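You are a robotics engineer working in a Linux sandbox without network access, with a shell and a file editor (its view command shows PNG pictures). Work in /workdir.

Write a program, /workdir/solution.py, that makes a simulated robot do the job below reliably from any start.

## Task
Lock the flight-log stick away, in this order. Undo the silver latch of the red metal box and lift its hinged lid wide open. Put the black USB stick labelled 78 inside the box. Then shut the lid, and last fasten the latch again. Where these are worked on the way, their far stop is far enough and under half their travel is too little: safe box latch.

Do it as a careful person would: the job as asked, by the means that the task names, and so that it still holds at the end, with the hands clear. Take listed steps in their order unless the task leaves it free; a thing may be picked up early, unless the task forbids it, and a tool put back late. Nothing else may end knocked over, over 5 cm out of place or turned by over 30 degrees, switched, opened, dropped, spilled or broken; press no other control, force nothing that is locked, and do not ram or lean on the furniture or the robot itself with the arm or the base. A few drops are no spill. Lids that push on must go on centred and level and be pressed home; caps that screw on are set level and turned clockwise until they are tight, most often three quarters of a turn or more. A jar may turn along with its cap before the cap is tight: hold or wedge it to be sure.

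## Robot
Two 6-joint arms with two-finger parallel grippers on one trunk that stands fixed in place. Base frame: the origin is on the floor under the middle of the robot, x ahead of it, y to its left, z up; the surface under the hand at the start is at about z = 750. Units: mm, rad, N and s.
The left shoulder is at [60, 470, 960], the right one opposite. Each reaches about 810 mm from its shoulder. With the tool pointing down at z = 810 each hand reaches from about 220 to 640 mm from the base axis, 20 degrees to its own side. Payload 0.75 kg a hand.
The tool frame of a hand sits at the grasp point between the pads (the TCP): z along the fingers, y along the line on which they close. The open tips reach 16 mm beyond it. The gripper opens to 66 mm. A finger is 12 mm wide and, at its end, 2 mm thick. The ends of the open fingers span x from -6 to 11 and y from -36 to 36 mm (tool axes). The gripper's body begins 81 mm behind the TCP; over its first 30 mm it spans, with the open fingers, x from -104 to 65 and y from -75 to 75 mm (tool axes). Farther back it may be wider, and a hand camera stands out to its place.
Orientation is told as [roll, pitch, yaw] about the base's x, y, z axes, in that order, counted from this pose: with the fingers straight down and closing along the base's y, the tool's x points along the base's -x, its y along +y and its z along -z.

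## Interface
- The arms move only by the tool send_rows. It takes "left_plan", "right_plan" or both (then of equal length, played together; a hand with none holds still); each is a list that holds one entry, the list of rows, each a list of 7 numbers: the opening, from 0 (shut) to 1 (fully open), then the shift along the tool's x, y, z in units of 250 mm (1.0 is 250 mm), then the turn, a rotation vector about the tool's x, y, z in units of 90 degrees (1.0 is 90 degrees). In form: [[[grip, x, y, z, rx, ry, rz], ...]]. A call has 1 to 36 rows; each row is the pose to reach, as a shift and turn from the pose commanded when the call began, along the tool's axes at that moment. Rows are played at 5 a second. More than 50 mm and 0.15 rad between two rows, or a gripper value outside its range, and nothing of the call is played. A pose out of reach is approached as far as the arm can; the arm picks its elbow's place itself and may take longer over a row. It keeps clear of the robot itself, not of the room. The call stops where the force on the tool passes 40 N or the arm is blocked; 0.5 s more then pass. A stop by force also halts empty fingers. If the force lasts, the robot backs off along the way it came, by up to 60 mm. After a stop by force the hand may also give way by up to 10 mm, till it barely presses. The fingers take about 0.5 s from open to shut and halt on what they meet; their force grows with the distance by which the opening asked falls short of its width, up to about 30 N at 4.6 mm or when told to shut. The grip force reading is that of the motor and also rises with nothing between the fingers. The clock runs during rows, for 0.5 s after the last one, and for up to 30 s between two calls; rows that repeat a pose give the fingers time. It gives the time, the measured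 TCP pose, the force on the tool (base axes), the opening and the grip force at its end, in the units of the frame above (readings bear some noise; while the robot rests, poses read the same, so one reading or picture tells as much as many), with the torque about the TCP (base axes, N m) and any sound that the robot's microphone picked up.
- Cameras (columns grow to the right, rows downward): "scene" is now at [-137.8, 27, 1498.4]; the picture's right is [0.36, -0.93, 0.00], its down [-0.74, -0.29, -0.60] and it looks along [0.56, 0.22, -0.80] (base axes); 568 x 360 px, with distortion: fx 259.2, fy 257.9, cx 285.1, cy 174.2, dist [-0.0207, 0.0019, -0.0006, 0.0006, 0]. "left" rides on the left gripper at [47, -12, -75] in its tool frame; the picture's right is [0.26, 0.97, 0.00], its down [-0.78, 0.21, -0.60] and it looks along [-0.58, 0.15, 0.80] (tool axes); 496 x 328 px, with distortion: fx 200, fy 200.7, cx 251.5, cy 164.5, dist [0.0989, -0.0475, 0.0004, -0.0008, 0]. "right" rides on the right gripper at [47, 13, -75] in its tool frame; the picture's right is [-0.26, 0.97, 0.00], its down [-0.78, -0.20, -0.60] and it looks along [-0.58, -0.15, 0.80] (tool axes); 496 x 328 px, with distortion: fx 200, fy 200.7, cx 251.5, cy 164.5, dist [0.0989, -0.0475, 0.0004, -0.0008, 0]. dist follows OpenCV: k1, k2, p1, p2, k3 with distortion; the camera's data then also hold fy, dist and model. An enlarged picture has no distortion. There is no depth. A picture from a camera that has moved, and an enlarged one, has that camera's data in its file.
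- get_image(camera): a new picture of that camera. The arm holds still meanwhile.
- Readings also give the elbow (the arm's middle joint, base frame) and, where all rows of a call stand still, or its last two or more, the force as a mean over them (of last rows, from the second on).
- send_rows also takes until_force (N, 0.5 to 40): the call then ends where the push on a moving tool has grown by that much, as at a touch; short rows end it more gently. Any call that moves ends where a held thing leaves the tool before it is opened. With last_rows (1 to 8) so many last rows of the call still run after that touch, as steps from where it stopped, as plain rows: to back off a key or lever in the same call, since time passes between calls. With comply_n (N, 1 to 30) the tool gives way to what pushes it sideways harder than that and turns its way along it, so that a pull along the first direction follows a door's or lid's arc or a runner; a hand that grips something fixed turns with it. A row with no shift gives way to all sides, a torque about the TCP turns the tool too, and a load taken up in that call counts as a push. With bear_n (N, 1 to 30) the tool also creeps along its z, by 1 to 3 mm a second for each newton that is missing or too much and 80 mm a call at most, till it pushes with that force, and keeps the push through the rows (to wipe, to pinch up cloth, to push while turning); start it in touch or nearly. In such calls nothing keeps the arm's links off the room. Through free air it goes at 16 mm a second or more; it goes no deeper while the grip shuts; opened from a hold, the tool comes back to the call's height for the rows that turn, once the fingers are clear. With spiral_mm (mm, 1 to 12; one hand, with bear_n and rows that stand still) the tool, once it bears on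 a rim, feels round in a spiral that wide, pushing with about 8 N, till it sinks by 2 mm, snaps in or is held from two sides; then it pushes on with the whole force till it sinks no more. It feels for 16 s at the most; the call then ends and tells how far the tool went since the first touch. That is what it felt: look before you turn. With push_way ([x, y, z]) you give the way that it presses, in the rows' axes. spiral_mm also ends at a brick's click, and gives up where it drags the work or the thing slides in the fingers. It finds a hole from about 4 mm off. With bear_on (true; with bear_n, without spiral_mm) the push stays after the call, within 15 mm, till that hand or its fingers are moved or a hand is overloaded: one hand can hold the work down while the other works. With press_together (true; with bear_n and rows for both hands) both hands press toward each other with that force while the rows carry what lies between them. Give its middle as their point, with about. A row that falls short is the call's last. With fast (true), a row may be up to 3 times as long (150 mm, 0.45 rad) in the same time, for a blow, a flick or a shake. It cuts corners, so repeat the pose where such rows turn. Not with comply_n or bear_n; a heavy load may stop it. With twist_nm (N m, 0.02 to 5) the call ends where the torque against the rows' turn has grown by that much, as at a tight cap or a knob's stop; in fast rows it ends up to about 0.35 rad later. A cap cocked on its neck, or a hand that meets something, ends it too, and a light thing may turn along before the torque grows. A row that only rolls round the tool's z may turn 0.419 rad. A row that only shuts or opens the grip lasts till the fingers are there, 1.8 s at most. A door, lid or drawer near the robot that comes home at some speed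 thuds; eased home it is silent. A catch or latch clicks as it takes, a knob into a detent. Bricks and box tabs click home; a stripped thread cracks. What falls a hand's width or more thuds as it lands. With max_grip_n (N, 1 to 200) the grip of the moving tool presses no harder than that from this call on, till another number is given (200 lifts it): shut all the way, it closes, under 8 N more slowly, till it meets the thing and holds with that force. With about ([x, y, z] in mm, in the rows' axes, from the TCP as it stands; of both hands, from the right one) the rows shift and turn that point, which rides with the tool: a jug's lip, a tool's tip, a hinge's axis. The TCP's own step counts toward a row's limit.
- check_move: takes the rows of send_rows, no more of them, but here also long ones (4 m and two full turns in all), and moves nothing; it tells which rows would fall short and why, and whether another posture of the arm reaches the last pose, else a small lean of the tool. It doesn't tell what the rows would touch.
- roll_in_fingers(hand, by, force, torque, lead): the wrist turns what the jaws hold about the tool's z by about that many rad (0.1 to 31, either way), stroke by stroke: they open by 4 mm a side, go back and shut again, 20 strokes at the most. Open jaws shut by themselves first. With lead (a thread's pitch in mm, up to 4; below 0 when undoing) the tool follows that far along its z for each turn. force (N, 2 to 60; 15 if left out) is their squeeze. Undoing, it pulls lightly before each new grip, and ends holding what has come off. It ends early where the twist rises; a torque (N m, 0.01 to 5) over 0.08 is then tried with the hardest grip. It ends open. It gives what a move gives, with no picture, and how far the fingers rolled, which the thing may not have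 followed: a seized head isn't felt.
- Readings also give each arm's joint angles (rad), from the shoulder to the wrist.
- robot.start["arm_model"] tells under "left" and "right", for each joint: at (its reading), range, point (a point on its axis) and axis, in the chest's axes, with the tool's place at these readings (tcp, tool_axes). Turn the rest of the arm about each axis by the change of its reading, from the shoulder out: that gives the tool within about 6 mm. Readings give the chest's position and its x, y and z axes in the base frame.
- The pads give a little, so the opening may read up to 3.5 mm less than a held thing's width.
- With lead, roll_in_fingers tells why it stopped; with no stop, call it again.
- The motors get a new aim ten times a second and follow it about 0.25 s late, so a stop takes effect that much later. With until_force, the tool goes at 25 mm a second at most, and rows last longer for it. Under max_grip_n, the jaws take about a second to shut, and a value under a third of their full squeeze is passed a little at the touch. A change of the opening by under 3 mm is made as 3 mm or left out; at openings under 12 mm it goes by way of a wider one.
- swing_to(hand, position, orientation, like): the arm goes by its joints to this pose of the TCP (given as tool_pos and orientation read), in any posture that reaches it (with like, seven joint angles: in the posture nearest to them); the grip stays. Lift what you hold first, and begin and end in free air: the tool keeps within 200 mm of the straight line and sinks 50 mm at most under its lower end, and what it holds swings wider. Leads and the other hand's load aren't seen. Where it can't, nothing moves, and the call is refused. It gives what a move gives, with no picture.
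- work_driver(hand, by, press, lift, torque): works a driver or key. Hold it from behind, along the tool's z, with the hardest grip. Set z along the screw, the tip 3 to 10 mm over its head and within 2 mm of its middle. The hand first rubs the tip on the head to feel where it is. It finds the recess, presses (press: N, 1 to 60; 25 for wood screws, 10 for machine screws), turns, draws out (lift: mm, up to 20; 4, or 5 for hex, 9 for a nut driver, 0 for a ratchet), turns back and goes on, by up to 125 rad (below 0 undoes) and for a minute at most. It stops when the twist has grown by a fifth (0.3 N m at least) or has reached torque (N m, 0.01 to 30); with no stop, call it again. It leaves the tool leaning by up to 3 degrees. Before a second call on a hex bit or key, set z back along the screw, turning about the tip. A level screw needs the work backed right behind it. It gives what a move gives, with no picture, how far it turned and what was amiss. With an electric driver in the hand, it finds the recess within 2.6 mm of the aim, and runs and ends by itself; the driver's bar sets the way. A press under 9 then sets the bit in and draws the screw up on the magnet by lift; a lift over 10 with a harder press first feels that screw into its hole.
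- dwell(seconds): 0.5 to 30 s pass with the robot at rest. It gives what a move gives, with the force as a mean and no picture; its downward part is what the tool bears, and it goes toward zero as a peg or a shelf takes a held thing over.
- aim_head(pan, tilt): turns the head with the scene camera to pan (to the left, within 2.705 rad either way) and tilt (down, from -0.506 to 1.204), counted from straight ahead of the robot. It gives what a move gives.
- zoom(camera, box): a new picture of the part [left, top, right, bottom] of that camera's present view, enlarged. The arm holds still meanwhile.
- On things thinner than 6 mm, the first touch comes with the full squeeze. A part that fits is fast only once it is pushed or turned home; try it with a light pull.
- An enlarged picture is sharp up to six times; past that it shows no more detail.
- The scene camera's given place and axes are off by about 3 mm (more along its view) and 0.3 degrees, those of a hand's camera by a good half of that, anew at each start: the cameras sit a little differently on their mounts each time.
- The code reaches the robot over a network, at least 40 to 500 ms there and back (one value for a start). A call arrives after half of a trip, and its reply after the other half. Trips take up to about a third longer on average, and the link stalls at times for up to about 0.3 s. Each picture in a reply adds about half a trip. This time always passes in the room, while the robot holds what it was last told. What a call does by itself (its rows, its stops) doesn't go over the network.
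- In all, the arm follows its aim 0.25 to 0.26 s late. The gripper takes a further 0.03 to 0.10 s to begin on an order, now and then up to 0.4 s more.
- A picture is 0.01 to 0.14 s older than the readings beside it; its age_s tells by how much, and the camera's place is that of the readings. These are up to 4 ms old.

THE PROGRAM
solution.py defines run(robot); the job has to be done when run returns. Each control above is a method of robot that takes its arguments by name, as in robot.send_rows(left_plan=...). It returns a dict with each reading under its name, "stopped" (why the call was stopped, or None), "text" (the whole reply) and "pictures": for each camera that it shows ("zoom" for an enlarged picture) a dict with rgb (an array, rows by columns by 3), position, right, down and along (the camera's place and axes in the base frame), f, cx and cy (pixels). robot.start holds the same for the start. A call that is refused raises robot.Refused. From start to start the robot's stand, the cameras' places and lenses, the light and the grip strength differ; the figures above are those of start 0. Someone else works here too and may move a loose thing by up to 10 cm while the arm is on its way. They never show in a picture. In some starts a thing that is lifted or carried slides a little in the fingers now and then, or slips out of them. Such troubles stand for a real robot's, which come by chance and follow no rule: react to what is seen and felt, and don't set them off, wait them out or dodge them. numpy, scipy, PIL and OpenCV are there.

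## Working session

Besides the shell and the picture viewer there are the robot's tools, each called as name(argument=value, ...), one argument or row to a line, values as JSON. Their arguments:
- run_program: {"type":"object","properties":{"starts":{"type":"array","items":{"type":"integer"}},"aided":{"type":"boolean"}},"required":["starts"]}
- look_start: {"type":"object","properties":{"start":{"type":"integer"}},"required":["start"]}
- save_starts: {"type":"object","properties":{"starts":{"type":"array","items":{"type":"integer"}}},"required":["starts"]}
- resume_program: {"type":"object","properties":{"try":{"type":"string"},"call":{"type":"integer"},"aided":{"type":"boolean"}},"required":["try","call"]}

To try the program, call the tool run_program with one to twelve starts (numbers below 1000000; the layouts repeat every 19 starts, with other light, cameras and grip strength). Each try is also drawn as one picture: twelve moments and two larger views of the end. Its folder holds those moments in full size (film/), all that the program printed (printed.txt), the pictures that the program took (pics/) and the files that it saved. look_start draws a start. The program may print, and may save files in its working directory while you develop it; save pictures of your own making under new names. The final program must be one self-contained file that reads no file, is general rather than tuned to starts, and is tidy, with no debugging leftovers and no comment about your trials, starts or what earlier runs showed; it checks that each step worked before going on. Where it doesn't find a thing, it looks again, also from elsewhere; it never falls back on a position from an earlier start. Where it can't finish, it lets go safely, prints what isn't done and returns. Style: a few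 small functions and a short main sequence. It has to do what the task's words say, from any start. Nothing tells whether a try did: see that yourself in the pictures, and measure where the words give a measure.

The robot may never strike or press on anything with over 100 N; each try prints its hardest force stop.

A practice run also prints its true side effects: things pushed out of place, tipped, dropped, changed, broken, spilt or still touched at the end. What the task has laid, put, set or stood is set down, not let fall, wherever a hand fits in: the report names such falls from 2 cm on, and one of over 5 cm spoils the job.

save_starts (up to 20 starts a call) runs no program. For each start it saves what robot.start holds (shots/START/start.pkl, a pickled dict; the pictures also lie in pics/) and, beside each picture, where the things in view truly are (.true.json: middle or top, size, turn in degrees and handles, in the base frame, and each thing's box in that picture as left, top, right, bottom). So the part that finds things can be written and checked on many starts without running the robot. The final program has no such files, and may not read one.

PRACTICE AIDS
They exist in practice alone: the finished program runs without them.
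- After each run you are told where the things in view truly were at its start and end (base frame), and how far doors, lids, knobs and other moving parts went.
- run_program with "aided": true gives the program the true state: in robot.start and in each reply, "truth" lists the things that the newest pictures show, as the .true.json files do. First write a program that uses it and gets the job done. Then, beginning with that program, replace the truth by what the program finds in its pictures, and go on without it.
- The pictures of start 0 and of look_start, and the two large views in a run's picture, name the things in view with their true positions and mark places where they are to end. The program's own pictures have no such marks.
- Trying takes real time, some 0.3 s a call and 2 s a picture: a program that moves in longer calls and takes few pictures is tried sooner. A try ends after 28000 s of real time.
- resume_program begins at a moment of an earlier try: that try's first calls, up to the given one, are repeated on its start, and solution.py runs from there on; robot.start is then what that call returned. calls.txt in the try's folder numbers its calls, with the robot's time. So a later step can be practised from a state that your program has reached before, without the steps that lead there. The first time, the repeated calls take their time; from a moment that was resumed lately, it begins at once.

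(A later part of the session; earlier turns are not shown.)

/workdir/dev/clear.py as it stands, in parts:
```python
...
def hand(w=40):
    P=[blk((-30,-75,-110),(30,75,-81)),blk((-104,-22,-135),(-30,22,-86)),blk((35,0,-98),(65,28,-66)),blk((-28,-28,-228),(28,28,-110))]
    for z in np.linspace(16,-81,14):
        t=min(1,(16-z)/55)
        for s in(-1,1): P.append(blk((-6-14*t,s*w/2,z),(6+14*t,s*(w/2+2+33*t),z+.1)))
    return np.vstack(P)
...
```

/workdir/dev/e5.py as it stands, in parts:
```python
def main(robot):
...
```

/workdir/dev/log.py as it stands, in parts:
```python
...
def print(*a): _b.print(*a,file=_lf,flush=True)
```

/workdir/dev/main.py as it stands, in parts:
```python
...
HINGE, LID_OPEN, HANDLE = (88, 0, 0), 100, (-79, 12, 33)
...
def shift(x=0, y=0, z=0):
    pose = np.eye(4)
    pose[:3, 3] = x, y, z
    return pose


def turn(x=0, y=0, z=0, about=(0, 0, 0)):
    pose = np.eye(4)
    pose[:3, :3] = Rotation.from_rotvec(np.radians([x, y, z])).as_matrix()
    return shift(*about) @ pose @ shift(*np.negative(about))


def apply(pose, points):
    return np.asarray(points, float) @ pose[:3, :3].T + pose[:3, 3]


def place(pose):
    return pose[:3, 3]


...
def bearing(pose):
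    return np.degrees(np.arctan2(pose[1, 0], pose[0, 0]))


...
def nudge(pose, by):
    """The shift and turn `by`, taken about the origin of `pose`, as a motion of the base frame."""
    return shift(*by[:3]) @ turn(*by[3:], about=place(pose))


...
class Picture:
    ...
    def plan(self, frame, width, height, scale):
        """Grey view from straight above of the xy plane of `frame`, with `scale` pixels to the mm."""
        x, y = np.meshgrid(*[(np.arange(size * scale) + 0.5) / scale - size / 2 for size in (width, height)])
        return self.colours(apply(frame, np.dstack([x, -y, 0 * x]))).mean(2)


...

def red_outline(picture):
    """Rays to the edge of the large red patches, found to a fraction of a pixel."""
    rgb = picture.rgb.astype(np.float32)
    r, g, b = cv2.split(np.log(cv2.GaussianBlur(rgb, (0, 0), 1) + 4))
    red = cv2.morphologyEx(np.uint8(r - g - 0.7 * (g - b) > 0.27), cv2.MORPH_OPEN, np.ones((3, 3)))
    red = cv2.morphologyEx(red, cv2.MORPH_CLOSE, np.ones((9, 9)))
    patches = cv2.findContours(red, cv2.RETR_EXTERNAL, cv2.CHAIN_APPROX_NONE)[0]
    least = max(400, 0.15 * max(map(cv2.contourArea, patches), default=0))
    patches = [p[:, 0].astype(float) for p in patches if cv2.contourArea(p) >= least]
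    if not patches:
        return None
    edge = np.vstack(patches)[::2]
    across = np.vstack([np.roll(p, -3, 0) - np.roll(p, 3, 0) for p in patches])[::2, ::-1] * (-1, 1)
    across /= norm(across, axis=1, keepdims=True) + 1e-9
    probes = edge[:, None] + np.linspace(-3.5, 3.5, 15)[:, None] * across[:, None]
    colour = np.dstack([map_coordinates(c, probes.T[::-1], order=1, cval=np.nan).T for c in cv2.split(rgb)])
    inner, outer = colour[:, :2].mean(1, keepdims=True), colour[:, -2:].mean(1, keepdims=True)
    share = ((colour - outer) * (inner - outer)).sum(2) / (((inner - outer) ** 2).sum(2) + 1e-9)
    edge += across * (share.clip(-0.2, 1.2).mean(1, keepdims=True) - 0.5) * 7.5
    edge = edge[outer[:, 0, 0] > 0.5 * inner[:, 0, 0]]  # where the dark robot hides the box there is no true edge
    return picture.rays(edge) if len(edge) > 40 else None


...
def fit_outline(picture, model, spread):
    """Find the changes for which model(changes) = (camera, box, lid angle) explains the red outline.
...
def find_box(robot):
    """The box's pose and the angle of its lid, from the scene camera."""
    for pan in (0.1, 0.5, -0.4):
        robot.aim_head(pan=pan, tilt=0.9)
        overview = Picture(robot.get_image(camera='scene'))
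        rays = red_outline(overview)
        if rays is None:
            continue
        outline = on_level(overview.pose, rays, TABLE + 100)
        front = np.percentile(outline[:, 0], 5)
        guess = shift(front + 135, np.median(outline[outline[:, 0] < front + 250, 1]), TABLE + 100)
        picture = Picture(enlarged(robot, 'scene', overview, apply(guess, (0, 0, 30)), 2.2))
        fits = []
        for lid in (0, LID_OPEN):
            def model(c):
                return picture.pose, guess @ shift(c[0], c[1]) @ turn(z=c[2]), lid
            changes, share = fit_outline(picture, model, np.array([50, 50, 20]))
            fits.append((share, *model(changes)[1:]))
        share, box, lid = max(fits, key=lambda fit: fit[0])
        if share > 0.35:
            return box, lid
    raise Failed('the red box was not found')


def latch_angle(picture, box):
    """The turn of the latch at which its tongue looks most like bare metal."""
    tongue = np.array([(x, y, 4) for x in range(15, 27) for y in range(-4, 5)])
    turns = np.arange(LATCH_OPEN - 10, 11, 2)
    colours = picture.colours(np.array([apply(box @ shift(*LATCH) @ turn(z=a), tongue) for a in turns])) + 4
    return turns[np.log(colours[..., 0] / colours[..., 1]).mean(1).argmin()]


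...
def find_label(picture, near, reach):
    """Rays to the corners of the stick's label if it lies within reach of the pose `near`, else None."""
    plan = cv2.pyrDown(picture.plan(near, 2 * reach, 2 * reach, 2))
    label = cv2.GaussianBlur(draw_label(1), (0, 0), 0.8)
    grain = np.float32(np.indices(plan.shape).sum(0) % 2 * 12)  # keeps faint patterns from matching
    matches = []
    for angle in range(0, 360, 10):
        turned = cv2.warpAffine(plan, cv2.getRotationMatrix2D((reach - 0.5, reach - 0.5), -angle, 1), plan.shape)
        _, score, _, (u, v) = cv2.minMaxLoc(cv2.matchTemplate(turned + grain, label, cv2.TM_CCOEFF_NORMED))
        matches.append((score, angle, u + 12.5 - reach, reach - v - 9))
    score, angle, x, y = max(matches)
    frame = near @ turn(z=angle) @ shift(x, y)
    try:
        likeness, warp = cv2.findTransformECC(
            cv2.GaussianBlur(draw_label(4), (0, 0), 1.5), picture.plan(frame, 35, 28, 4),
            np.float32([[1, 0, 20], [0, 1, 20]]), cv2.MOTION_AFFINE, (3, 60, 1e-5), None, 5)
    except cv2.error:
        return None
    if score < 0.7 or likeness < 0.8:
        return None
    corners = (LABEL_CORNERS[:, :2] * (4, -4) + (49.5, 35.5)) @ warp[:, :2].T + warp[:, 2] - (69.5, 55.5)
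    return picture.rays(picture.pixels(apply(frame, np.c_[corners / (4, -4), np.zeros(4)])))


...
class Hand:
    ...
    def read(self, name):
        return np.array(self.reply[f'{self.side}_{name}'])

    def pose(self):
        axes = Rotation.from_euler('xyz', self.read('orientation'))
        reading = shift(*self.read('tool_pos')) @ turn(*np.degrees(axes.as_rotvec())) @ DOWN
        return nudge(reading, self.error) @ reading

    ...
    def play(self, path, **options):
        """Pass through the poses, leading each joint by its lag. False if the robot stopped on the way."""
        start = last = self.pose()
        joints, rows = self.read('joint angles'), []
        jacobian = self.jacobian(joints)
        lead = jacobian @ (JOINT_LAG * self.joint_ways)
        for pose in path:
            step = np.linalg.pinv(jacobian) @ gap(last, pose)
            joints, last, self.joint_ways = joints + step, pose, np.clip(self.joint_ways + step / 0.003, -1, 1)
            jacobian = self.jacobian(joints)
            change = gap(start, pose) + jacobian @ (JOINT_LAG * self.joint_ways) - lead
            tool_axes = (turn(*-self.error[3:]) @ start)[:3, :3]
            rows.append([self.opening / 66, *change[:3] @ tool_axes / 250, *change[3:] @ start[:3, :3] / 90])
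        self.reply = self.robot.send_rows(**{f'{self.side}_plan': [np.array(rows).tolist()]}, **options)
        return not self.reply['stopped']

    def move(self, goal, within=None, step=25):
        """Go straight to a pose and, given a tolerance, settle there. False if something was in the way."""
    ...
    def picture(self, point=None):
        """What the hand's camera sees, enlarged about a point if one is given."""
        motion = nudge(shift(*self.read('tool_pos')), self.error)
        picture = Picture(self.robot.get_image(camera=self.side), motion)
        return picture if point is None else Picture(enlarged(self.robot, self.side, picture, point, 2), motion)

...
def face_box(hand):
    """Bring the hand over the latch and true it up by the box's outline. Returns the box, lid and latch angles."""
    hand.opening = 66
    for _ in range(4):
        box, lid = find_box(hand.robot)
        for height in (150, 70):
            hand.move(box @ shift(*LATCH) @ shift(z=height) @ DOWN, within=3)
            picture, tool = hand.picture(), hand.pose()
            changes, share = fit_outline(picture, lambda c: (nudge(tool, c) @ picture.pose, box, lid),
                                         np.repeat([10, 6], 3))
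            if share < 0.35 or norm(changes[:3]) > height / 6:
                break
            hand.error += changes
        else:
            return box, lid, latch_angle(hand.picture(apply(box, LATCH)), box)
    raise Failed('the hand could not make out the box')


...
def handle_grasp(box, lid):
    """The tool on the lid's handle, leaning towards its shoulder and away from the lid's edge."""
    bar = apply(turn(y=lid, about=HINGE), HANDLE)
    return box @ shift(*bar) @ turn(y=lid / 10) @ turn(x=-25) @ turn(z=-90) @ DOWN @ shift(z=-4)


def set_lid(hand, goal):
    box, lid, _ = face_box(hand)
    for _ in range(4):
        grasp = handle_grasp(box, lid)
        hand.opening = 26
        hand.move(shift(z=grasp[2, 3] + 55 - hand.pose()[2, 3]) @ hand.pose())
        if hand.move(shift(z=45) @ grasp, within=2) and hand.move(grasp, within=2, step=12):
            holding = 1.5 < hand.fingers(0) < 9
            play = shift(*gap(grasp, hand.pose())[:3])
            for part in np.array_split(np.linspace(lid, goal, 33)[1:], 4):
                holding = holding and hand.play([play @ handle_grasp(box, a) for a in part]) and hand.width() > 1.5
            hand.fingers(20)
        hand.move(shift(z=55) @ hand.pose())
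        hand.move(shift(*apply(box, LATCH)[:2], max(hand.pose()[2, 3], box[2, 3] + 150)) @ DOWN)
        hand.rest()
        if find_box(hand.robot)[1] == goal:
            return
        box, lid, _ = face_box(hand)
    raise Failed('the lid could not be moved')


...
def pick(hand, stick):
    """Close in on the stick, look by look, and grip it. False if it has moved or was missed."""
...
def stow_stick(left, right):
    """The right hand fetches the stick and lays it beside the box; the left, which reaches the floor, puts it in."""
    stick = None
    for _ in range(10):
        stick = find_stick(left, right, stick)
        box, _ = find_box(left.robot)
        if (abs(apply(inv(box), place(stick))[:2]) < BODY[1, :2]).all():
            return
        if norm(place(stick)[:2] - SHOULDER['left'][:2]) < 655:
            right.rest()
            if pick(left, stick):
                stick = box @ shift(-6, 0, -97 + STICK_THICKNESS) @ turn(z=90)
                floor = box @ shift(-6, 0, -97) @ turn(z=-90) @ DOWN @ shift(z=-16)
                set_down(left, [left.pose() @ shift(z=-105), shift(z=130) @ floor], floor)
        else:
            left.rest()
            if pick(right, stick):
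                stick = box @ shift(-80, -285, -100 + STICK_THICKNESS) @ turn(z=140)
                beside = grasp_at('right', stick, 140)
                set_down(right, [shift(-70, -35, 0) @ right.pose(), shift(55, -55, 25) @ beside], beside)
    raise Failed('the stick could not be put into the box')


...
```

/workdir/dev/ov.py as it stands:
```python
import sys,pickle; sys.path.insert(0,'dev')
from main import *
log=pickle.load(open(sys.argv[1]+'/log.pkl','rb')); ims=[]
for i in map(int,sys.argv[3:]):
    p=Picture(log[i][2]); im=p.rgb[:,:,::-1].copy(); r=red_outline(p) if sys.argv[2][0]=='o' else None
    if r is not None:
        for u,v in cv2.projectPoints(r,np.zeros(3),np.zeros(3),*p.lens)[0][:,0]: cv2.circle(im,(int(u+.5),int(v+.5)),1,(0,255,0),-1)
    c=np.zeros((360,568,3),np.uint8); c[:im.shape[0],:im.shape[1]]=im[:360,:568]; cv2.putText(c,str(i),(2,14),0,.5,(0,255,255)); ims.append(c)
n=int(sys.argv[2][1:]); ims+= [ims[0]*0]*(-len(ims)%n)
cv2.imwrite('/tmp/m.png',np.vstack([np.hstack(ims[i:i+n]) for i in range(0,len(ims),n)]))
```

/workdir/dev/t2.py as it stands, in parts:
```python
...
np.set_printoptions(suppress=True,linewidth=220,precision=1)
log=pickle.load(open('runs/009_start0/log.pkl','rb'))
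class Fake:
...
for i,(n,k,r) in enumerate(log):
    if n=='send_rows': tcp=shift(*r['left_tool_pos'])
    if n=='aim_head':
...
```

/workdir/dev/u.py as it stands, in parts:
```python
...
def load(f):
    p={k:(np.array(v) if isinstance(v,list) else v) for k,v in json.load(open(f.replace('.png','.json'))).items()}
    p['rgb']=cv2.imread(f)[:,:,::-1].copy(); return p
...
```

View /workdir/start0/pics/000_scene.png

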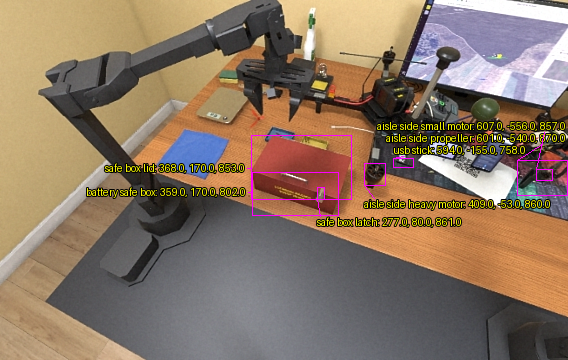

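```bash
cd /workdir; python3 dev/ov.py runs/009_start0 o3 5 57 93 62 65 9; sed -n 150,330p runs/009_start0/log.txt | cut -c1-150
```

```text
121     find_box [379.7 169.1 850.   -0.2] lid 104.7 (0.2s)
122 l 161.6 n1 [ 247.  420. 1123.] e [-0.7 -0.4 -0.3] 0.1 F [ 3 -1  0] w 66.0 
123 l 162.5 n1 [ 251.  419. 1118.] e [ 1.  -0.7 -2.2] 0.7 F [-6 -1 -6] w 66.0 
124 r 167.9 n23 [ 485. -216. 1026.] e [-0.3 -0.8 -4.3] 0.8 F [-12  -7  -3] w 43.5 
125 r 169.4 n6 [ 502. -211. 1002.] e [  6.8 -10.2 118.3] 8.4 F [-11  -5   2] w 43.5 stopped in row 5 (right hand): the force on the tool passed its li
126 r 171.0 n5 [ 504. -210. 1001.] e [  8.1  -9.4 118. ] 10.2 F [-10  -3  -5] w 43.2 stopped in row 5 (right hand): the force on the tool passed its l
126     pick False (0.0s)
127 l 171.9 n1 [ 252.  419. 1118.] e [0.9 0.1 0. ] 0.0 F [1 1 0] w 66.0 
128 l 172.8 n1 [ 248.  420. 1123.] e [-2.2  0.3  2.7] 0.8 F [ 6 -2  1] w 66.0 
129 r 173.7 n1 [ 503. -210. 1002.] e [-0.2  0.1  0.4] 0.1 F [-7 -2 -2] w 43.2 
130 r 179.0 n23 [ 280. -450. 1130.] e [0.5 0.3 9.5] 1.9 F [11  2  8] w 43.5 
132     find_label [ 602.8 -152.5  761.    86. ] (0.7s)
135     fit [ 8.9 23.3 -0.9 -5.1] 0.31
135     fit [ 7.9 22.2 -0.3 54. ] 0.48
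135     fit [ 7.9 22.2 -0.3  4.1] 0.48
135     find_box [379.8 168.9 850.   -0.3] lid 104.0 (0.2s)
136 l 182.9 n1 [ 248.  421. 1123.] e [-0.2  0.4  0.3] 0.1 F [ 4 -1  1] w 66.0 
137 l 183.8 n1 [ 251.  419. 1119.] e [ 0.8 -0.7 -1. ] 0.4 F [-1  2  3] w 66.0 
138 r 189.1 n23 [ 484. -217. 1025.] e [-0.9 -1.9 -5.4] 1.1 F [-13  -7  -3] w 43.5 
139 r 190.9 n6 [ 495. -200.  885.] e [-0.5  0.9  1.2] 0.2 F [4 1 6] w 43.5 
141     find_label [ 586.4 -148.   761.    85.9] (0.0s)
141     true_up [ 7.8 -6.2  3.3 -0.3 -2.5  0.1] (0.0s)
142 r 193.0 n4 [ 545. -205.  817.] e [-0.9 -0.1 -1.3] 0.1 F [-14  -5   4] w 43.5 
144     find_label [ 604.5 -150.3  761.    86. ] (0.0s)
144     true_up [ 6.9 -7.4 -2.7  0.5 -3.7  0.3] (0.0s)
145 r 194.6 n2 [ 585. -201.  793.] e [ 0.1  0.5 -0.9] 0.5 F [-17  -5   5] w 43.5 
147     find_label [ 602.4 -155.6  761.    86.2] (0.0s)
147     true_up [ 7.  -4.9  0.7 -0.7 -3.  -0.2] (0.0s)
148 r 196.4 n2 [ 593. -195.  779.] e [ 2.  -2.7 -0.4] 0.7 F [-15  -7   6] w 43.5 
149 r 197.3 n1 [ 590. -191.  779.] e [-0.4  1.  -0.5] 0.3 F [7 2 1] w 43.5 
150 r 198.6 n3 [ 597. -185.  769.] e [1.2 0.3 4.4] 0.7 F [-18  -8   9] w 43.5 
151       TRUE usb stick ([605.0, -155.0, 758.0], -33.0, 90)
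151 r 200.7 n3 [ 597. -183.  768.] e [ 0.6  1.7 -0.6] 0.5 F [-12  -5   6] w 19.8 
152       TRUE usb stick ([589.0, -172.0, 765.0], -32.0, 90)
152 r 201.9 n3 [ 582. -200.  775.] e [ -4.9  -2.1 -13.3] 1.5 F [ 17   7 -10] w 19.8 
152     pick True (0.2s)
153       TRUE usb stick ([519.0, -208.0, 770.0], -32.0, 89)
153 r 203.4 n4 [ 513. -233.  783.] e [0.8 1.6 3.2] 0.4 F [14  6 -9] w 19.5 
154       TRUE usb stick ([353.0, -166.0, 778.0], 49.0, 90)
154 r 207.1 n15 [ 384. -193.  795.] e [4.6 1.  3.8] 1.2 F [-14  -7   4] w 19.5 
155       TRUE usb stick ([346.0, -169.0, 775.0], 49.0, 91)
155 r 208.0 n1 [ 378. -195.  792.] e [-1.1 -1.2  0.2] 0.5 F [3 2 4] w 19.5 
156       TRUE usb stick ([291.0, -115.0, 760.0], 49.0, 91)
156 r 209.5 n4 [ 323. -142.  777.] e [-1.5 -3.2 -4.9] 0.4 F [13  7 -9] w 19.5 
157       TRUE usb stick ([292.0, -111.0, 765.0], 49.0, 91)
157 r 210.3 n1 [ 324. -138.  781.] e [ 0.1  0.8 -0.4] 0.0 F [-2 -1 -8] w 19.5 
158       TRUE usb stick ([296.0, -109.0, 756.0], 49.0, 91)
158 r 211.8 n4 [ 328. -136.  772.] e [3.5 2.9 9.8] 0.7 F [-13 -14  14] w 19.5 
159       TRUE usb stick ([296.0, -108.0, 755.0], 49.0, 90)
159 r 213.3 n3 [ 330. -133.  773.] e [2.7 3.  0.5] 0.7 F [-8 -7 12] w 36.0 
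160 r 214.4 n2 [ 339. -148.  788.] e [-3.7 -2.  -8.6] 1.2 F [ -4   0 -10] w 35.5 
161 r 216.5 n7 [ 336. -152.  949.] e [-3.7 -4.4 -0.6] 0.3 F [-2  0 -9] w 35.5 
162 r 220.0 n14 [ 274. -450. 1119.] e [-6.1  0.3 -1.1] 1.3 F [ 2  2 -8] w 35.5 
163 l 220.8 n1 [ 252.  418. 1117.] e [ 0.9 -0.9 -2.5] 0.7 F [-1  0  0] w 66.0 
164 l 221.7 n1 [ 248.  421. 1122.] e [-2.3  1.2  1.8] 0.9 F [ 3 -1 -4] w 66.0 
165 r 222.6 n1 [ 273. -451. 1120.] e [-0.4 -1.2  1.4] 0.3 F [ 2  1 -7] w 35.5 
166 r 223.5 n1 [ 280. -450. 1119.] e [ 0.2 -0.1 -1. ] 0.4 F [ -9  -2 -11] w 35.5 
168     find_label [ 298.5 -106.1  759.   138.9] (0.7s)
171     fit [ 9.  26.3 -0.9 -4.4] 0.31
171     fit [ 7.9 25.1 -0.3 54.5] 0.47
171     fit [ 7.9 25.1 -0.2  4.6] 0.47
171     find_box [379.6 168.9 850.   -0.3] lid 104.5 (0.2s)
172 r 227.4 n1 [ 281. -450. 1119.] e [1.  0.3 0.1] 0.2 F [-7 -2 -7] w 35.5 
173 r 228.3 n1 [ 280. -450. 1121.] e [-0.2 -0.2  1.1] 0.3 F [7 2 1] w 35.5 
174 l 233.1 n21 [ 305.  -48. 1048.] e [ 0.9 25.8  1. ] 3.1 F [-5 10 -2] w 45.2 
175 l 234.9 n6 [303. -77. 911.] e [-1.1  2.2 -1.6] 0.7 F [ 3 -7  7] w 45.2 
177     find_label [ 301.2 -109.   759.   138.8] (0.0s)
177     true_up [ 4.3 -3.8  3.2 -1.5  0.8  2.5] (0.0s)
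178 l 236.9 n4 [303. -93. 835.] e [-1.3  2.   0.1] 0.4 F [-11  27   1] w 45.2 
180     find_label [ 298.1 -106.3  759.   138.8] (0.0s)
180     true_up [ 4.9 -3.4  3.1 -1.6  1.   2.5] (0.0s)
181 l 238.5 n2 [ 305. -102.  798.] e [ 0.8 -0.1  0.7] 0.5 F [-12  28   3] w 45.2 
183     find_label [ 298.5 -106.1  759.   138.7] (0.0s)
183     true_up [ 5.  -3.6  2.7 -1.6  0.9  2.5] (0.0s)
184 l 240.2 n2 [ 303. -107.  779.] e [-1.  -1.5 -0.3] 0.4 F [-13  29   5] w 45.2 
185 l 241.5 n3 [ 305. -111.  773.] e [ 0.4 -2.3 11.7] 1.0 F [-14  32  15] w 45.8 
186       TRUE usb stick ([297.0, -109.0, 755.0], 49.0, 90)
186 l 243.6 n3 [ 308. -111.  772.] e [ 3.3 -0.8 -1.8] 0.7 F [-2  7 11] w 20.2 
187       TRUE usb stick ([290.0, -96.0, 755.0], 48.0, 90)
187 l 244.8 n3 [301. -99. 772.] e [ -3.4   4.7 -17.8] 1.6 F [  9 -19  -5] w 20.0 
187     pick True (0.2s)
188       TRUE usb stick ([291.0, -78.0, 861.0], 48.0, 90)
188 l 246.7 n6 [302. -80. 878.] e [-0.1  0.2 -3. ] 0.2 F [  6 -17  -3] w 20.0 
189       TRUE usb stick ([366.0, 176.0, 883.0], 0.0, 95)
189 l 250.4 n14 [372. 169. 900.] e [-1.4 -0.3  0.7] 1.2 F [ 12 -12  -1] w 20.0 
190       TRUE usb stick ([370.0, 175.0, 773.0], 0.0, 96)
190 l 252.3 n6 [375. 168. 789.] e [ 1.6 -1.4  5.2] 0.8 F [ 4 -2  5] w 20.0 
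191       TRUE usb stick ([368.0, 177.0, 766.0], -1.0, 97)
191 l 253.2 n1 [373. 169. 783.] e [-0.6  0.4 -1.4] 0.5 F [1 0 6] w 20.0 
192       TRUE usb stick ([368.0, 178.0, 758.0], 0.0, 90)
192 l 254.7 n4 [374. 170. 773.] e [0.5 0.7 8.5] 0.3 F [-4  4 21] w 19.8 
193       TRUE usb stick ([369.0, 177.0, 758.0], 0.0, 90)
193 l 257.0 n3 [375. 169. 773.] e [ 0.5 -0.5 -0.1] 0.3 F [ 4 -3  1] w 35.8 
194       TRUE usb stick ([368.0, 177.0, 758.0], 0.0, 90)
194       TRUE battery safe box ([361.0, 171.0, 802.0], -91.0, 0)
194 l 258.3 n3 [374. 170. 792.] e [ -0.8   0.8 -11.4] 1.0 F [-1  2 -9] w 35.8 
195 l 260.0 n5 [372. 172. 891.] e [-1.7  2.3 -0.6] 0.2 F [-1  2 -8] w 35.8 
196     find_label [371.7 181.1 762.   89.9] (0.2s)
199     fit [ 9.   3.2 -0.3 -6.8] 0.30
199     fit [ 8.4  1.8 -0.4 72.7] 0.44
199     fit [ 8.4  1.9 -0.4 27.9] 0.43
199     find_box [378.9 169.2 850.   -0.4] lid 122.7 (0.2s)
202     fit [ 8.5  1.2 -0.3 -6.4] 0.30
202     fit [ 8.   0.1 -0.4 71.9] 0.44
202     fit [ 8.   0.1 -0.4 23.9] 0.44
202     find_box [378.9 169.3 850.   -0.4] lid 121.9 (0.2s)
203 l 268.3 n17 [ 280.   82. 1009.] e [0.1 2.2 4.5] 1.2 F [-8 16 -6] w 35.8 
204 l 269.2 n1 [ 279.   80. 1004.] e [-1.6 -0.4 -1. ] 0.3 F [-8 17 -6] w 35.8 
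205     fit [ 1.1 -6.6 -0.3  1.2 -0.4 -0.1] 0.39
206 l 270.9 n4 [281.  82. 926.] e [0.7 1.8 1.4] 0.5 F [ 1 -3  6] w 35.8 
207     fit [ 1.1  2.7  1.5 -0.6  0.1  0.4] 0.50
209     latch_angle -90 (0.0s)
209     face_box [ 7.2 -7.5  3.8 -1.   0.6  2.8] (0.4s)
210 l 273.4 n5 [ 284.   82. 1027.] e [ 2.2 -3.  -6. ] 0.6 F [ 0  1 -8] w 26.0 
211       TRUE safe box lid 37
211       TRUE usb stick ([370.0, 176.0, 758.0], 1.0, 90)
211       TRUE battery safe box ([363.0, 170.0, 802.0], -90.0, 0)
211 l 277.3 n17 [ 551.  170. 1031.] e [-33.3 -11.2   7.7] 10.6 F [-5  1  1] w 26.0 
212       TRUE safe box lid 0
212 l 278.2 n3 [ 548.  172. 1028.] e [ -2.7   1.3 -58. ] 1.2 F [-8  4  0] w 26.0  heard: thud
213 l 282.0 n15 [ 280.   78. 1014.] e [ -0.2  -2.5 -14.1] 1.2 F [-4  9 -9] w 66.0 
216     fit [ 8.5 17.  -0.3 -0.7] 0.75
216     fit [ 8.7 18.  -0.3 -1. ] 0.66
216     fit [ 8.5 18.  -0.3  5.1] 0.68
216     find_box [381.6 169.3 850.   -0.3] lid -0.7 (0.1s)
219     fit [ 8.7 16.5 -0.3 -0.7] 0.76
219     fit [ 8.9 17.5 -0.3 -1. ] 0.67
219     fit [ 8.7 17.5 -0.3  5.1] 0.69
219     find_box [381.6 169.3 850.   -0.3] lid -0.7 (0.1s)
220 l 286.5 n1 [ 283.   81. 1010.] e [0.3 1.2 5. ] 0.6 F [ 10 -18   4] w 66.0 
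221 l 287.3 n1 [ 284.   81. 1007.] e [0.6 1.1 2.4] 0.8 F [ 3 -4  8] w 66.0 
222     fit [-3.3  7.1 -0.7 -1.2 -0.6 -1.2] 0.60
223 l 289.1 n4 [281.  80. 926.] e [-2.  -0.1  1.3] 0.4 F [ 2 -3  6] w 66.0 
224     fit [-1.7 -2.4 -4.3  0.3 -1.2  0.2] 0.71
226     latch_angle -100 (0.0s)
226     face_box [ 2.2 -2.8 -1.2 -2.  -1.1  1.8] (0.2s)
227 l 294.4 n19 [284.  80. 911.] e [ 0.7 -0.1  9.1] 1.3 F [-6  8  1] w 26.2 
228 l 295.3 n1 [283.  80. 894.] e [ 0.3  0.4 -8.4] 1.0 F [ 2 -2  6] w 26.2 
229 l 296.2 n1 [283.  80. 895.] e [ 0.1  0.6 -6.7] 0.8 F [  9 -17  -2] w 26.2 
230 l 297.0 n1 [283.  81. 901.] e [ 0.   0.9 -0.9] 0.4 F [  7 -11  -4] w 26.2 
231 l 298.3 n3 [283.  77. 887.] e [-0.1 -3.1  6.7] 0.7 F [ 2 -3  7] w 26.2 
232 l 299.2 n1 [283.  80. 881.] e [-0.4 -0.1  0.6] 0.5 F [ 2 -5  6] w 26.2 
233       TRUE usb stick ([371.0, 176.0, 758.0], 1.0, 90)
233       TRUE battery safe box ([364.0, 169.0, 802.0], -90.0, 0)
233 l 301.2 n3 [281.  80. 878.] e [-1.6  0.1 -2.6] 1.0 F [ 2 -5  7] w 5.8 
234       TRUE safe box latch 0
234       TRUE usb stick ([371.0, 177.0, 758.0], 1.0, 90)
234       TRUE battery safe box ([364.0, 170.0, 802.0], -90.0, 0)
234 l 305.9 n20 [280.  80. 878.] e [-0.8  0.1  0.3] 2.4 F [ 1 -2 -6] w 4.8  heard: click
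235 l 308.2 n3 [280.  80. 878.] e [-0.1 -0.1  0.1] 0.3 F [-2  4 -1] w 19.5 
236 l 309.5 n3 [283.  81. 936.] e [ 2.9  1.5 -2.3] 2.0 F [-1  2 -8] w 19.5 
239     fit [ 9.1 19.5 -0.  -0.6] 0.79
239     fit [ 9.2 20.6 -0.1 -1.1] 0.70
239     fit [ 9.1 20.6 -0.1  3.3] 0.70
239     find_box [382.5 169.6 850.   -0. ] lid -0.6 (0.1s)
240 l 312.5 n3 [ 283.   80. 1004.] e [-1.8  0.2 -0.9] 0.3 F [ 0  1 -8] w 66.0 
241     fit [ 2.   1.5  4.1 -0.2  1.1 -0. ] 0.62
242 l 314.3 n4 [286.  77. 931.] e [ 1.1 -2.6  6. ] 0.4 F [ 3 -3  5] w 66.0 
243 l 315.2 n1 [284.  80. 922.] e [-0.9  0.2 -3.1] 0.4 F [ 3 -6  5] w 66.0 
244 l 316.1 n1 [284.  81. 924.] e [-0.2  1.4 -0.6] 0.3 F [-8 13 -4] w 66.0 
245     fit [-1.  -1.6 -3.9  0.2 -1.   0.2] 0.72
247     latch_angle -2 (0.0s)
247     face_box [ 3.2 -3.  -1.  -2.  -1.1  2. ] (0.2s)
248 l 317.9 n2 [285.  79. 949.] e [ 1.3 -0.3 -1.2] 0.5 F [-2  2 -9] w 66.0 
249 l 321.9 n16 [ 246.  423. 1114.] e [-4.4  2.7 -6. ] 1.6 F [ 1  0 -9] w 66.0 
```

View /tmp/m.png

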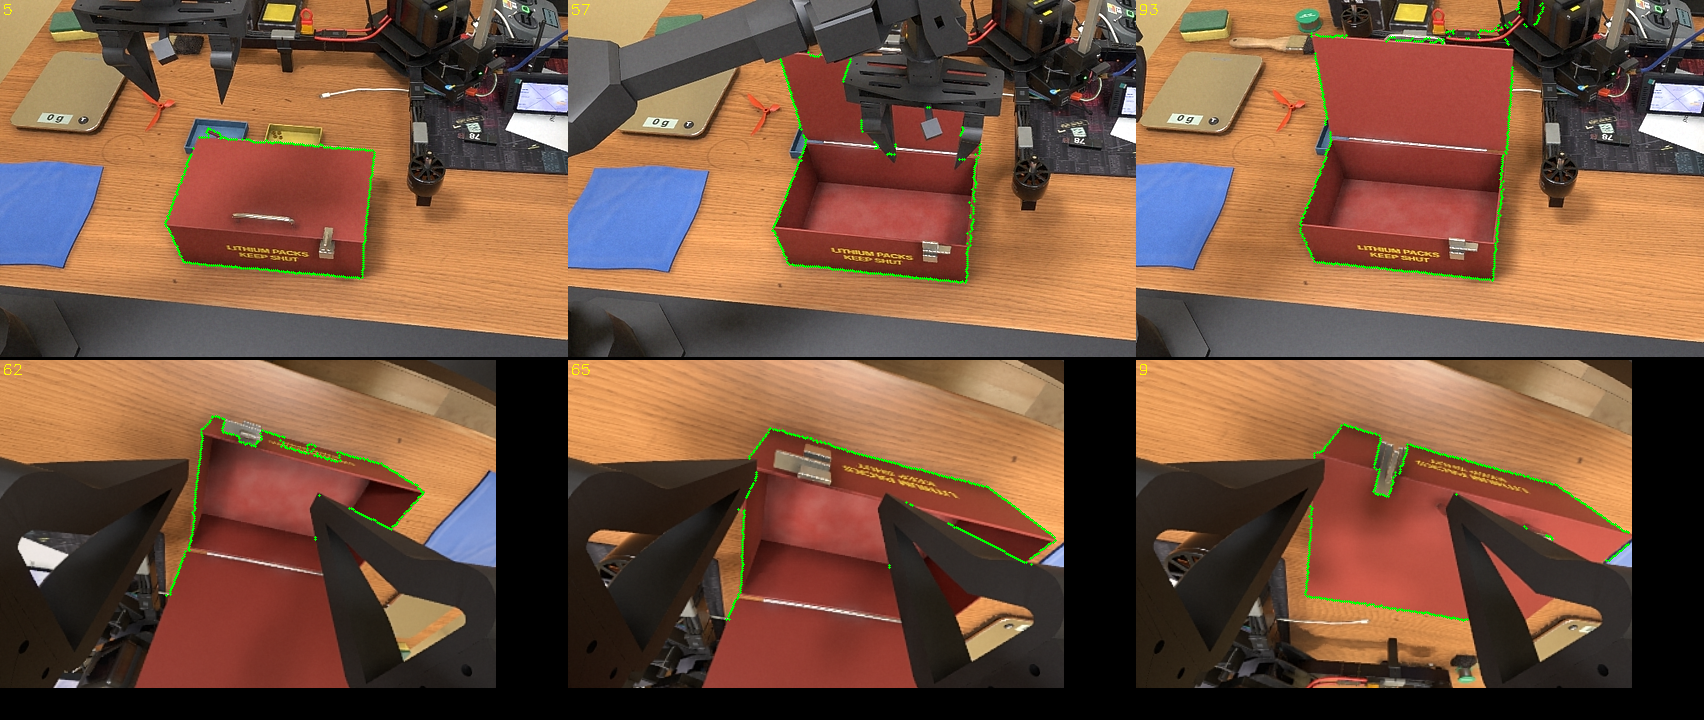

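```bash
cd /workdir; python3 dev/ov.py runs/009_start0 p3 11 31 67 209 226 247
```

```text
(no output)
```

View /tmp/m.png

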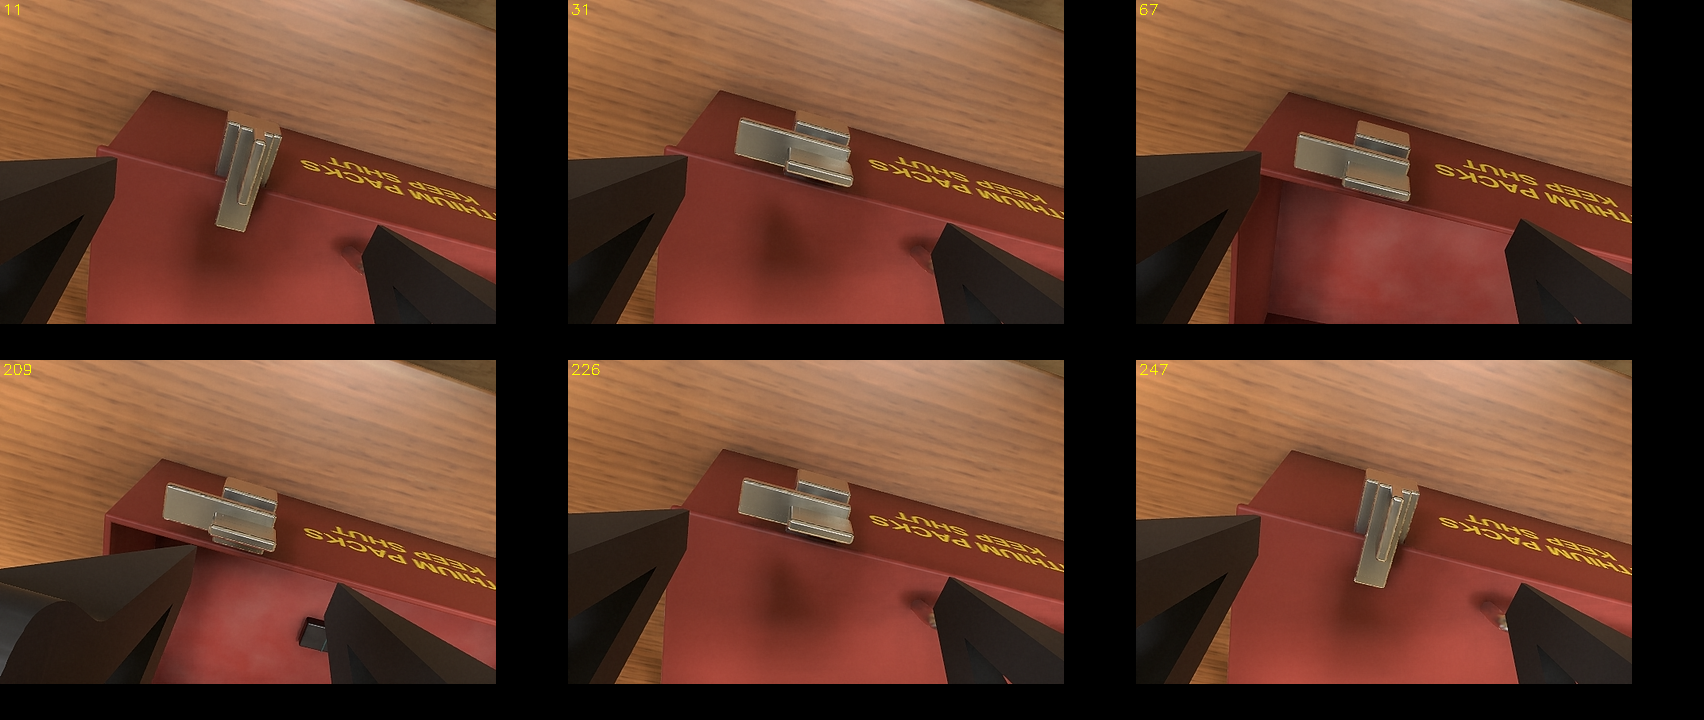

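```bash
cd /workdir; python3 - <<'E'
s=open('dev/main.py').read()
s=s.replace('''def red_outline(picture):
    """Rays to the edge of the large red patches, found to a fraction of a pixel."""
    rgb = picture.rgb.astype(np.float32)
    r, g, b = cv2.split(np.log(cv2.GaussianBlur(rgb, (0, 0), 1) + 4))
    red = cv2.morphologyEx(np.uint8(r - g - 0.7 * (g - b) > 0.27), cv2.MORPH_OPEN, np.ones((3, 3)))
''','''def is_red(rgb):
    r, g, b = cv2.split(np.log(rgb + 4))
    return np.uint8(r - g - 0.7 * (g - b) > 0.27)


def red_outline(picture):
    """Rays to the edge of the large red patches, found to a fraction of a pixel."""
    rgb = picture.rgb.astype(np.float32)
    red = cv2.morphologyEx(is_red(cv2.GaussianBlur(rgb, (0, 0), 1)), cv2.MORPH_OPEN, np.ones((3, 3)))
''')
s=s.replace('''        fits = []
        for lid in (0, LID_OPEN):
            def model(c):
                return picture.pose, guess @ shift(c[0], c[1]) @ turn(z=c[2]), lid
            changes, share = fit_outline(picture, model, np.array([50, 50, 20]))
            fits.append((share, *model(changes)[1:]))
        share, box, lid = max(fits, key=lambda fit: fit[0])
        if share > 0.35:
            return box, lid
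''','''        lid = LID_OPEN
        for _ in range(2):
            changes, share = fit_outline(picture, lambda c: (picture.pose, box @ shift(*c[:2]) @ turn(z=c[2]), lid),
                                         np.array([50, 50, 20]))
            box = box @ shift(*changes[:2]) @ turn(z=changes[2])
            raised_lid = picture.plan(box @ turn(y=LID_OPEN, about=HINGE) @ shift(-15), 120, 260, 0.2)
            lid = LID_OPEN if is_red(raised_lid).mean() > 0.15 else 0
        if share > 0.3:
            return box, lid
''')
s=s.replace("guess = shift(front + 135,","box = shift(front + 135,").replace("apply(guess, (0, 0, 30))","apply(box, (0, 0, 30))")
s=s.replace('''"""Grey view from straight above''','''"""View from straight above''').replace("np.dstack([x, -y, 0 * x]))).mean(2)","np.dstack([x, -y, 0 * x])))")
s=s.replace("picture.plan(near, 2 * reach, 2 * reach, 2))","picture.plan(near, 2 * reach, 2 * reach, 2).mean(2))").replace("picture.plan(frame, 35, 28, 4),","picture.plan(frame, 35, 28, 4).mean(2),")
s=s.replace("for x in range(15, 27) for y in range(-4, 5)","for x in range(17, 28) for y in range(-7, 8)")
s=s.replace('''    box, lid, _ = face_box(hand)
    for _ in range(4):
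        grasp = handle_grasp(box, lid)
''','''    box, lid = find_box(hand.robot)
    for _ in range(4):
        grasp = handle_grasp(box, lid)
''')
s=s.replace('''        hand.move(shift(z=grasp[2, 3] + 55 - hand.pose()[2, 3]) @ hand.pose())
''','''        hand.move(shift(z=max(0, grasp[2, 3] + 55 - hand.pose()[2, 3])) @ hand.pose())
''')
s=s.replace('''            if pick(left, stick):
''','''            error_at_box, held = left.error, pick(left, stick)
            left.error = error_at_box
            if held:
''')
s=s.replace("hand.error += changes","hand.error = hand.error + changes")
open('dev/main.py','w').write(s)
E
cat > dev/t3.py <<'E'
import sys,pickle; sys.path.insert(0,'dev')
from main import *
import main
np.set_printoptions(suppress=True,linewidth=220,precision=1)
log=pickle.load(open('runs/009_start0/log.pkl','rb'))
class Fake:
    def __init__(s,a,b): s.a,s.b=a,b
    def aim_head(s,**k): pass
    def get_image(s,**k): return s.a
    def zoom(s,**k): return s.b
f=main.fit_outline
def g(*a):
    r=f(*a); print('%.2f'%r[1],end=' '); return r
main.fit_outline=g
ir=main.is_red
def h(x):
    r=ir(x)
    if r.size<5000: print('red%.2f'%r.mean(),end=' ')
    return r
main.is_red=h
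for i,(n,k,r) in enumerate(log):
    if n=='send_rows': tcp=shift(*r['left_tool_pos'])
    if n=='aim_head':
        box,lid=find_box(Fake(log[i+1][2],log[i+2][2])); print(i,place(box),bearing(box).round(1),lid)
    if n=='get_image' and k['camera']=='left' and abs(tcp[1,3]-80)<12 and log[i+1][0]!='zoom':
        e=np.array([4,-3,0,-1.6,-.4,2.1]); p=Picture(r,nudge(tcp,e)); c,s=g(p,lambda c:(nudge(tcp,c)@p.pose,box,lid),np.repeat([10,6],3)); print('   hand',i,tcp[2,3],e+c)
        if log[i+2][0]=='zoom': print('     latch',latch_angle(Picture(log[i+2][2],nudge(tcp,e+c)),box))
E
python3 dev/t3.py
```

```text
0.72 red0.00 0.81 red0.00 3 [377.8 169.3 850. ] -0.2 0
0.68    hand 7 1002.8 [ 5.4 -2.8  3.4 -1.8  0.3  1.9]
0.75    hand 9 921.3 [ 4.5 -4.3  0.5 -1.7 -0.5  2.1]
     latch -2
0.68 red0.00 0.76 red0.00 22 [377.6 170.  850. ] -0.4 0
0.69    hand 26 1004.6 [ 5.1 -2.8  2.9 -1.8  0.1  1.9]
0.74    hand 29 919.3 [ 4.6 -4.3  0.4 -1.6 -0.4  2.2]
     latch -92
0.60 red0.00 0.67 red0.00 32 [377.5 170.1 850. ] -0.4 0
0.69    hand 37 1006.2 [ 5.8 -2.8  3.5 -1.8  0.4  1.9]
0.74    hand 41 921.8 [ 4.1 -4.1  0.4 -1.8 -0.6  2.1]
     latch -96
0.45 red0.43 0.45 red0.43 55 [379.  169.9 850. ] 0.1 100
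0.43 red0.44 0.43 red0.44 58 [378.9 170.  850. ] 0.1 100
0.57    hand 62 1003.4 [ 5.8  0.1 13.1 -3.3  0.4  2.8]
0.72    hand 65 915.7 [ 5.8 -5.4  7.1 -2.1  0.4  3.3]
     latch -88
0.62 red0.38 0.62 red0.38 82 [379.9 169.5 850. ] -0.9 100
0.59 red1.00 0.59 red1.00 91 [380.2 169.1 850. ] -0.8 100
0.58 red1.00 0.58 red1.00 105 [380.3 169.1 850. ] -0.8 100
0.57 red1.00 0.57 red1.00 119 [380.2 169.2 850. ] -0.8 100
0.56 red1.00 0.56 red1.00 133 [380.4 168.9 850. ] -0.8 100
0.58 red1.00 0.58 red1.00 169 [380.2 169.1 850. ] -0.8 100
0.44 red0.47 0.44 red0.47 197 [379.4 168.9 850. ] -0.7 100
0.42 red0.47 0.42 red0.47 200 [379.4 169.  850. ] -0.7 100
0.47    hand 205 1001.3 [ 4.2 -8.1  4.2 -1.1  0.   2.1]
0.73 red0.00 0.80 red0.00 214 [381.6 169.  850. ] -0.2 0
0.73 red0.00 0.80 red0.00 217 [381.6 169.  850. ] -0.2 0
0.79    hand 222 1003.6 [ 4.8 -2.7  3.1 -1.8  0.2  1.7]
0.72    hand 224 923.2 [ 3.6 -3.7  0.1 -1.8 -0.6  1.9]
     latch -94
0.64 red0.00 0.72 red0.00 237 [382.5 169.4 850. ] -0.0 0
0.67    hand 241 1005.3 [ 5.2 -2.5  3.3 -1.9  0.1  1.9]
0.74    hand 245 921.5 [ 4.1 -3.7 -0.1 -1.8 -0.7  2.1]
     latch 2
```

```bash
cd /workdir; python3 - <<'E'
s=open('dev/main.py').read()
s=s.replace('''        hand.move(shift(z=max(0, grasp[2, 3] + 55 - hand.pose()[2, 3])) @ hand.pose())
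        if hand.move(shift(z=45) @ grasp, within=2) and hand.move(grasp, within=2, step=12):
''','''        hand.move(shift(z=max(0, grasp[2, 3] + 70 - hand.pose()[2, 3])) @ hand.pose())
        hand.move(shift(z=70) @ grasp)
        if hand.move(shift(z=30) @ grasp, within=3) and hand.move(grasp, within=3, step=12):
''')
s=s.replace("hand.move(shift(z=55) @ hand.pose())","hand.move(shift(z=75) @ hand.pose(), within=8)")
open('dev/main.py','w').write(s)
E
cat dev/main.py dev/dbg.py > solution.py
```

```text
(no output)
```

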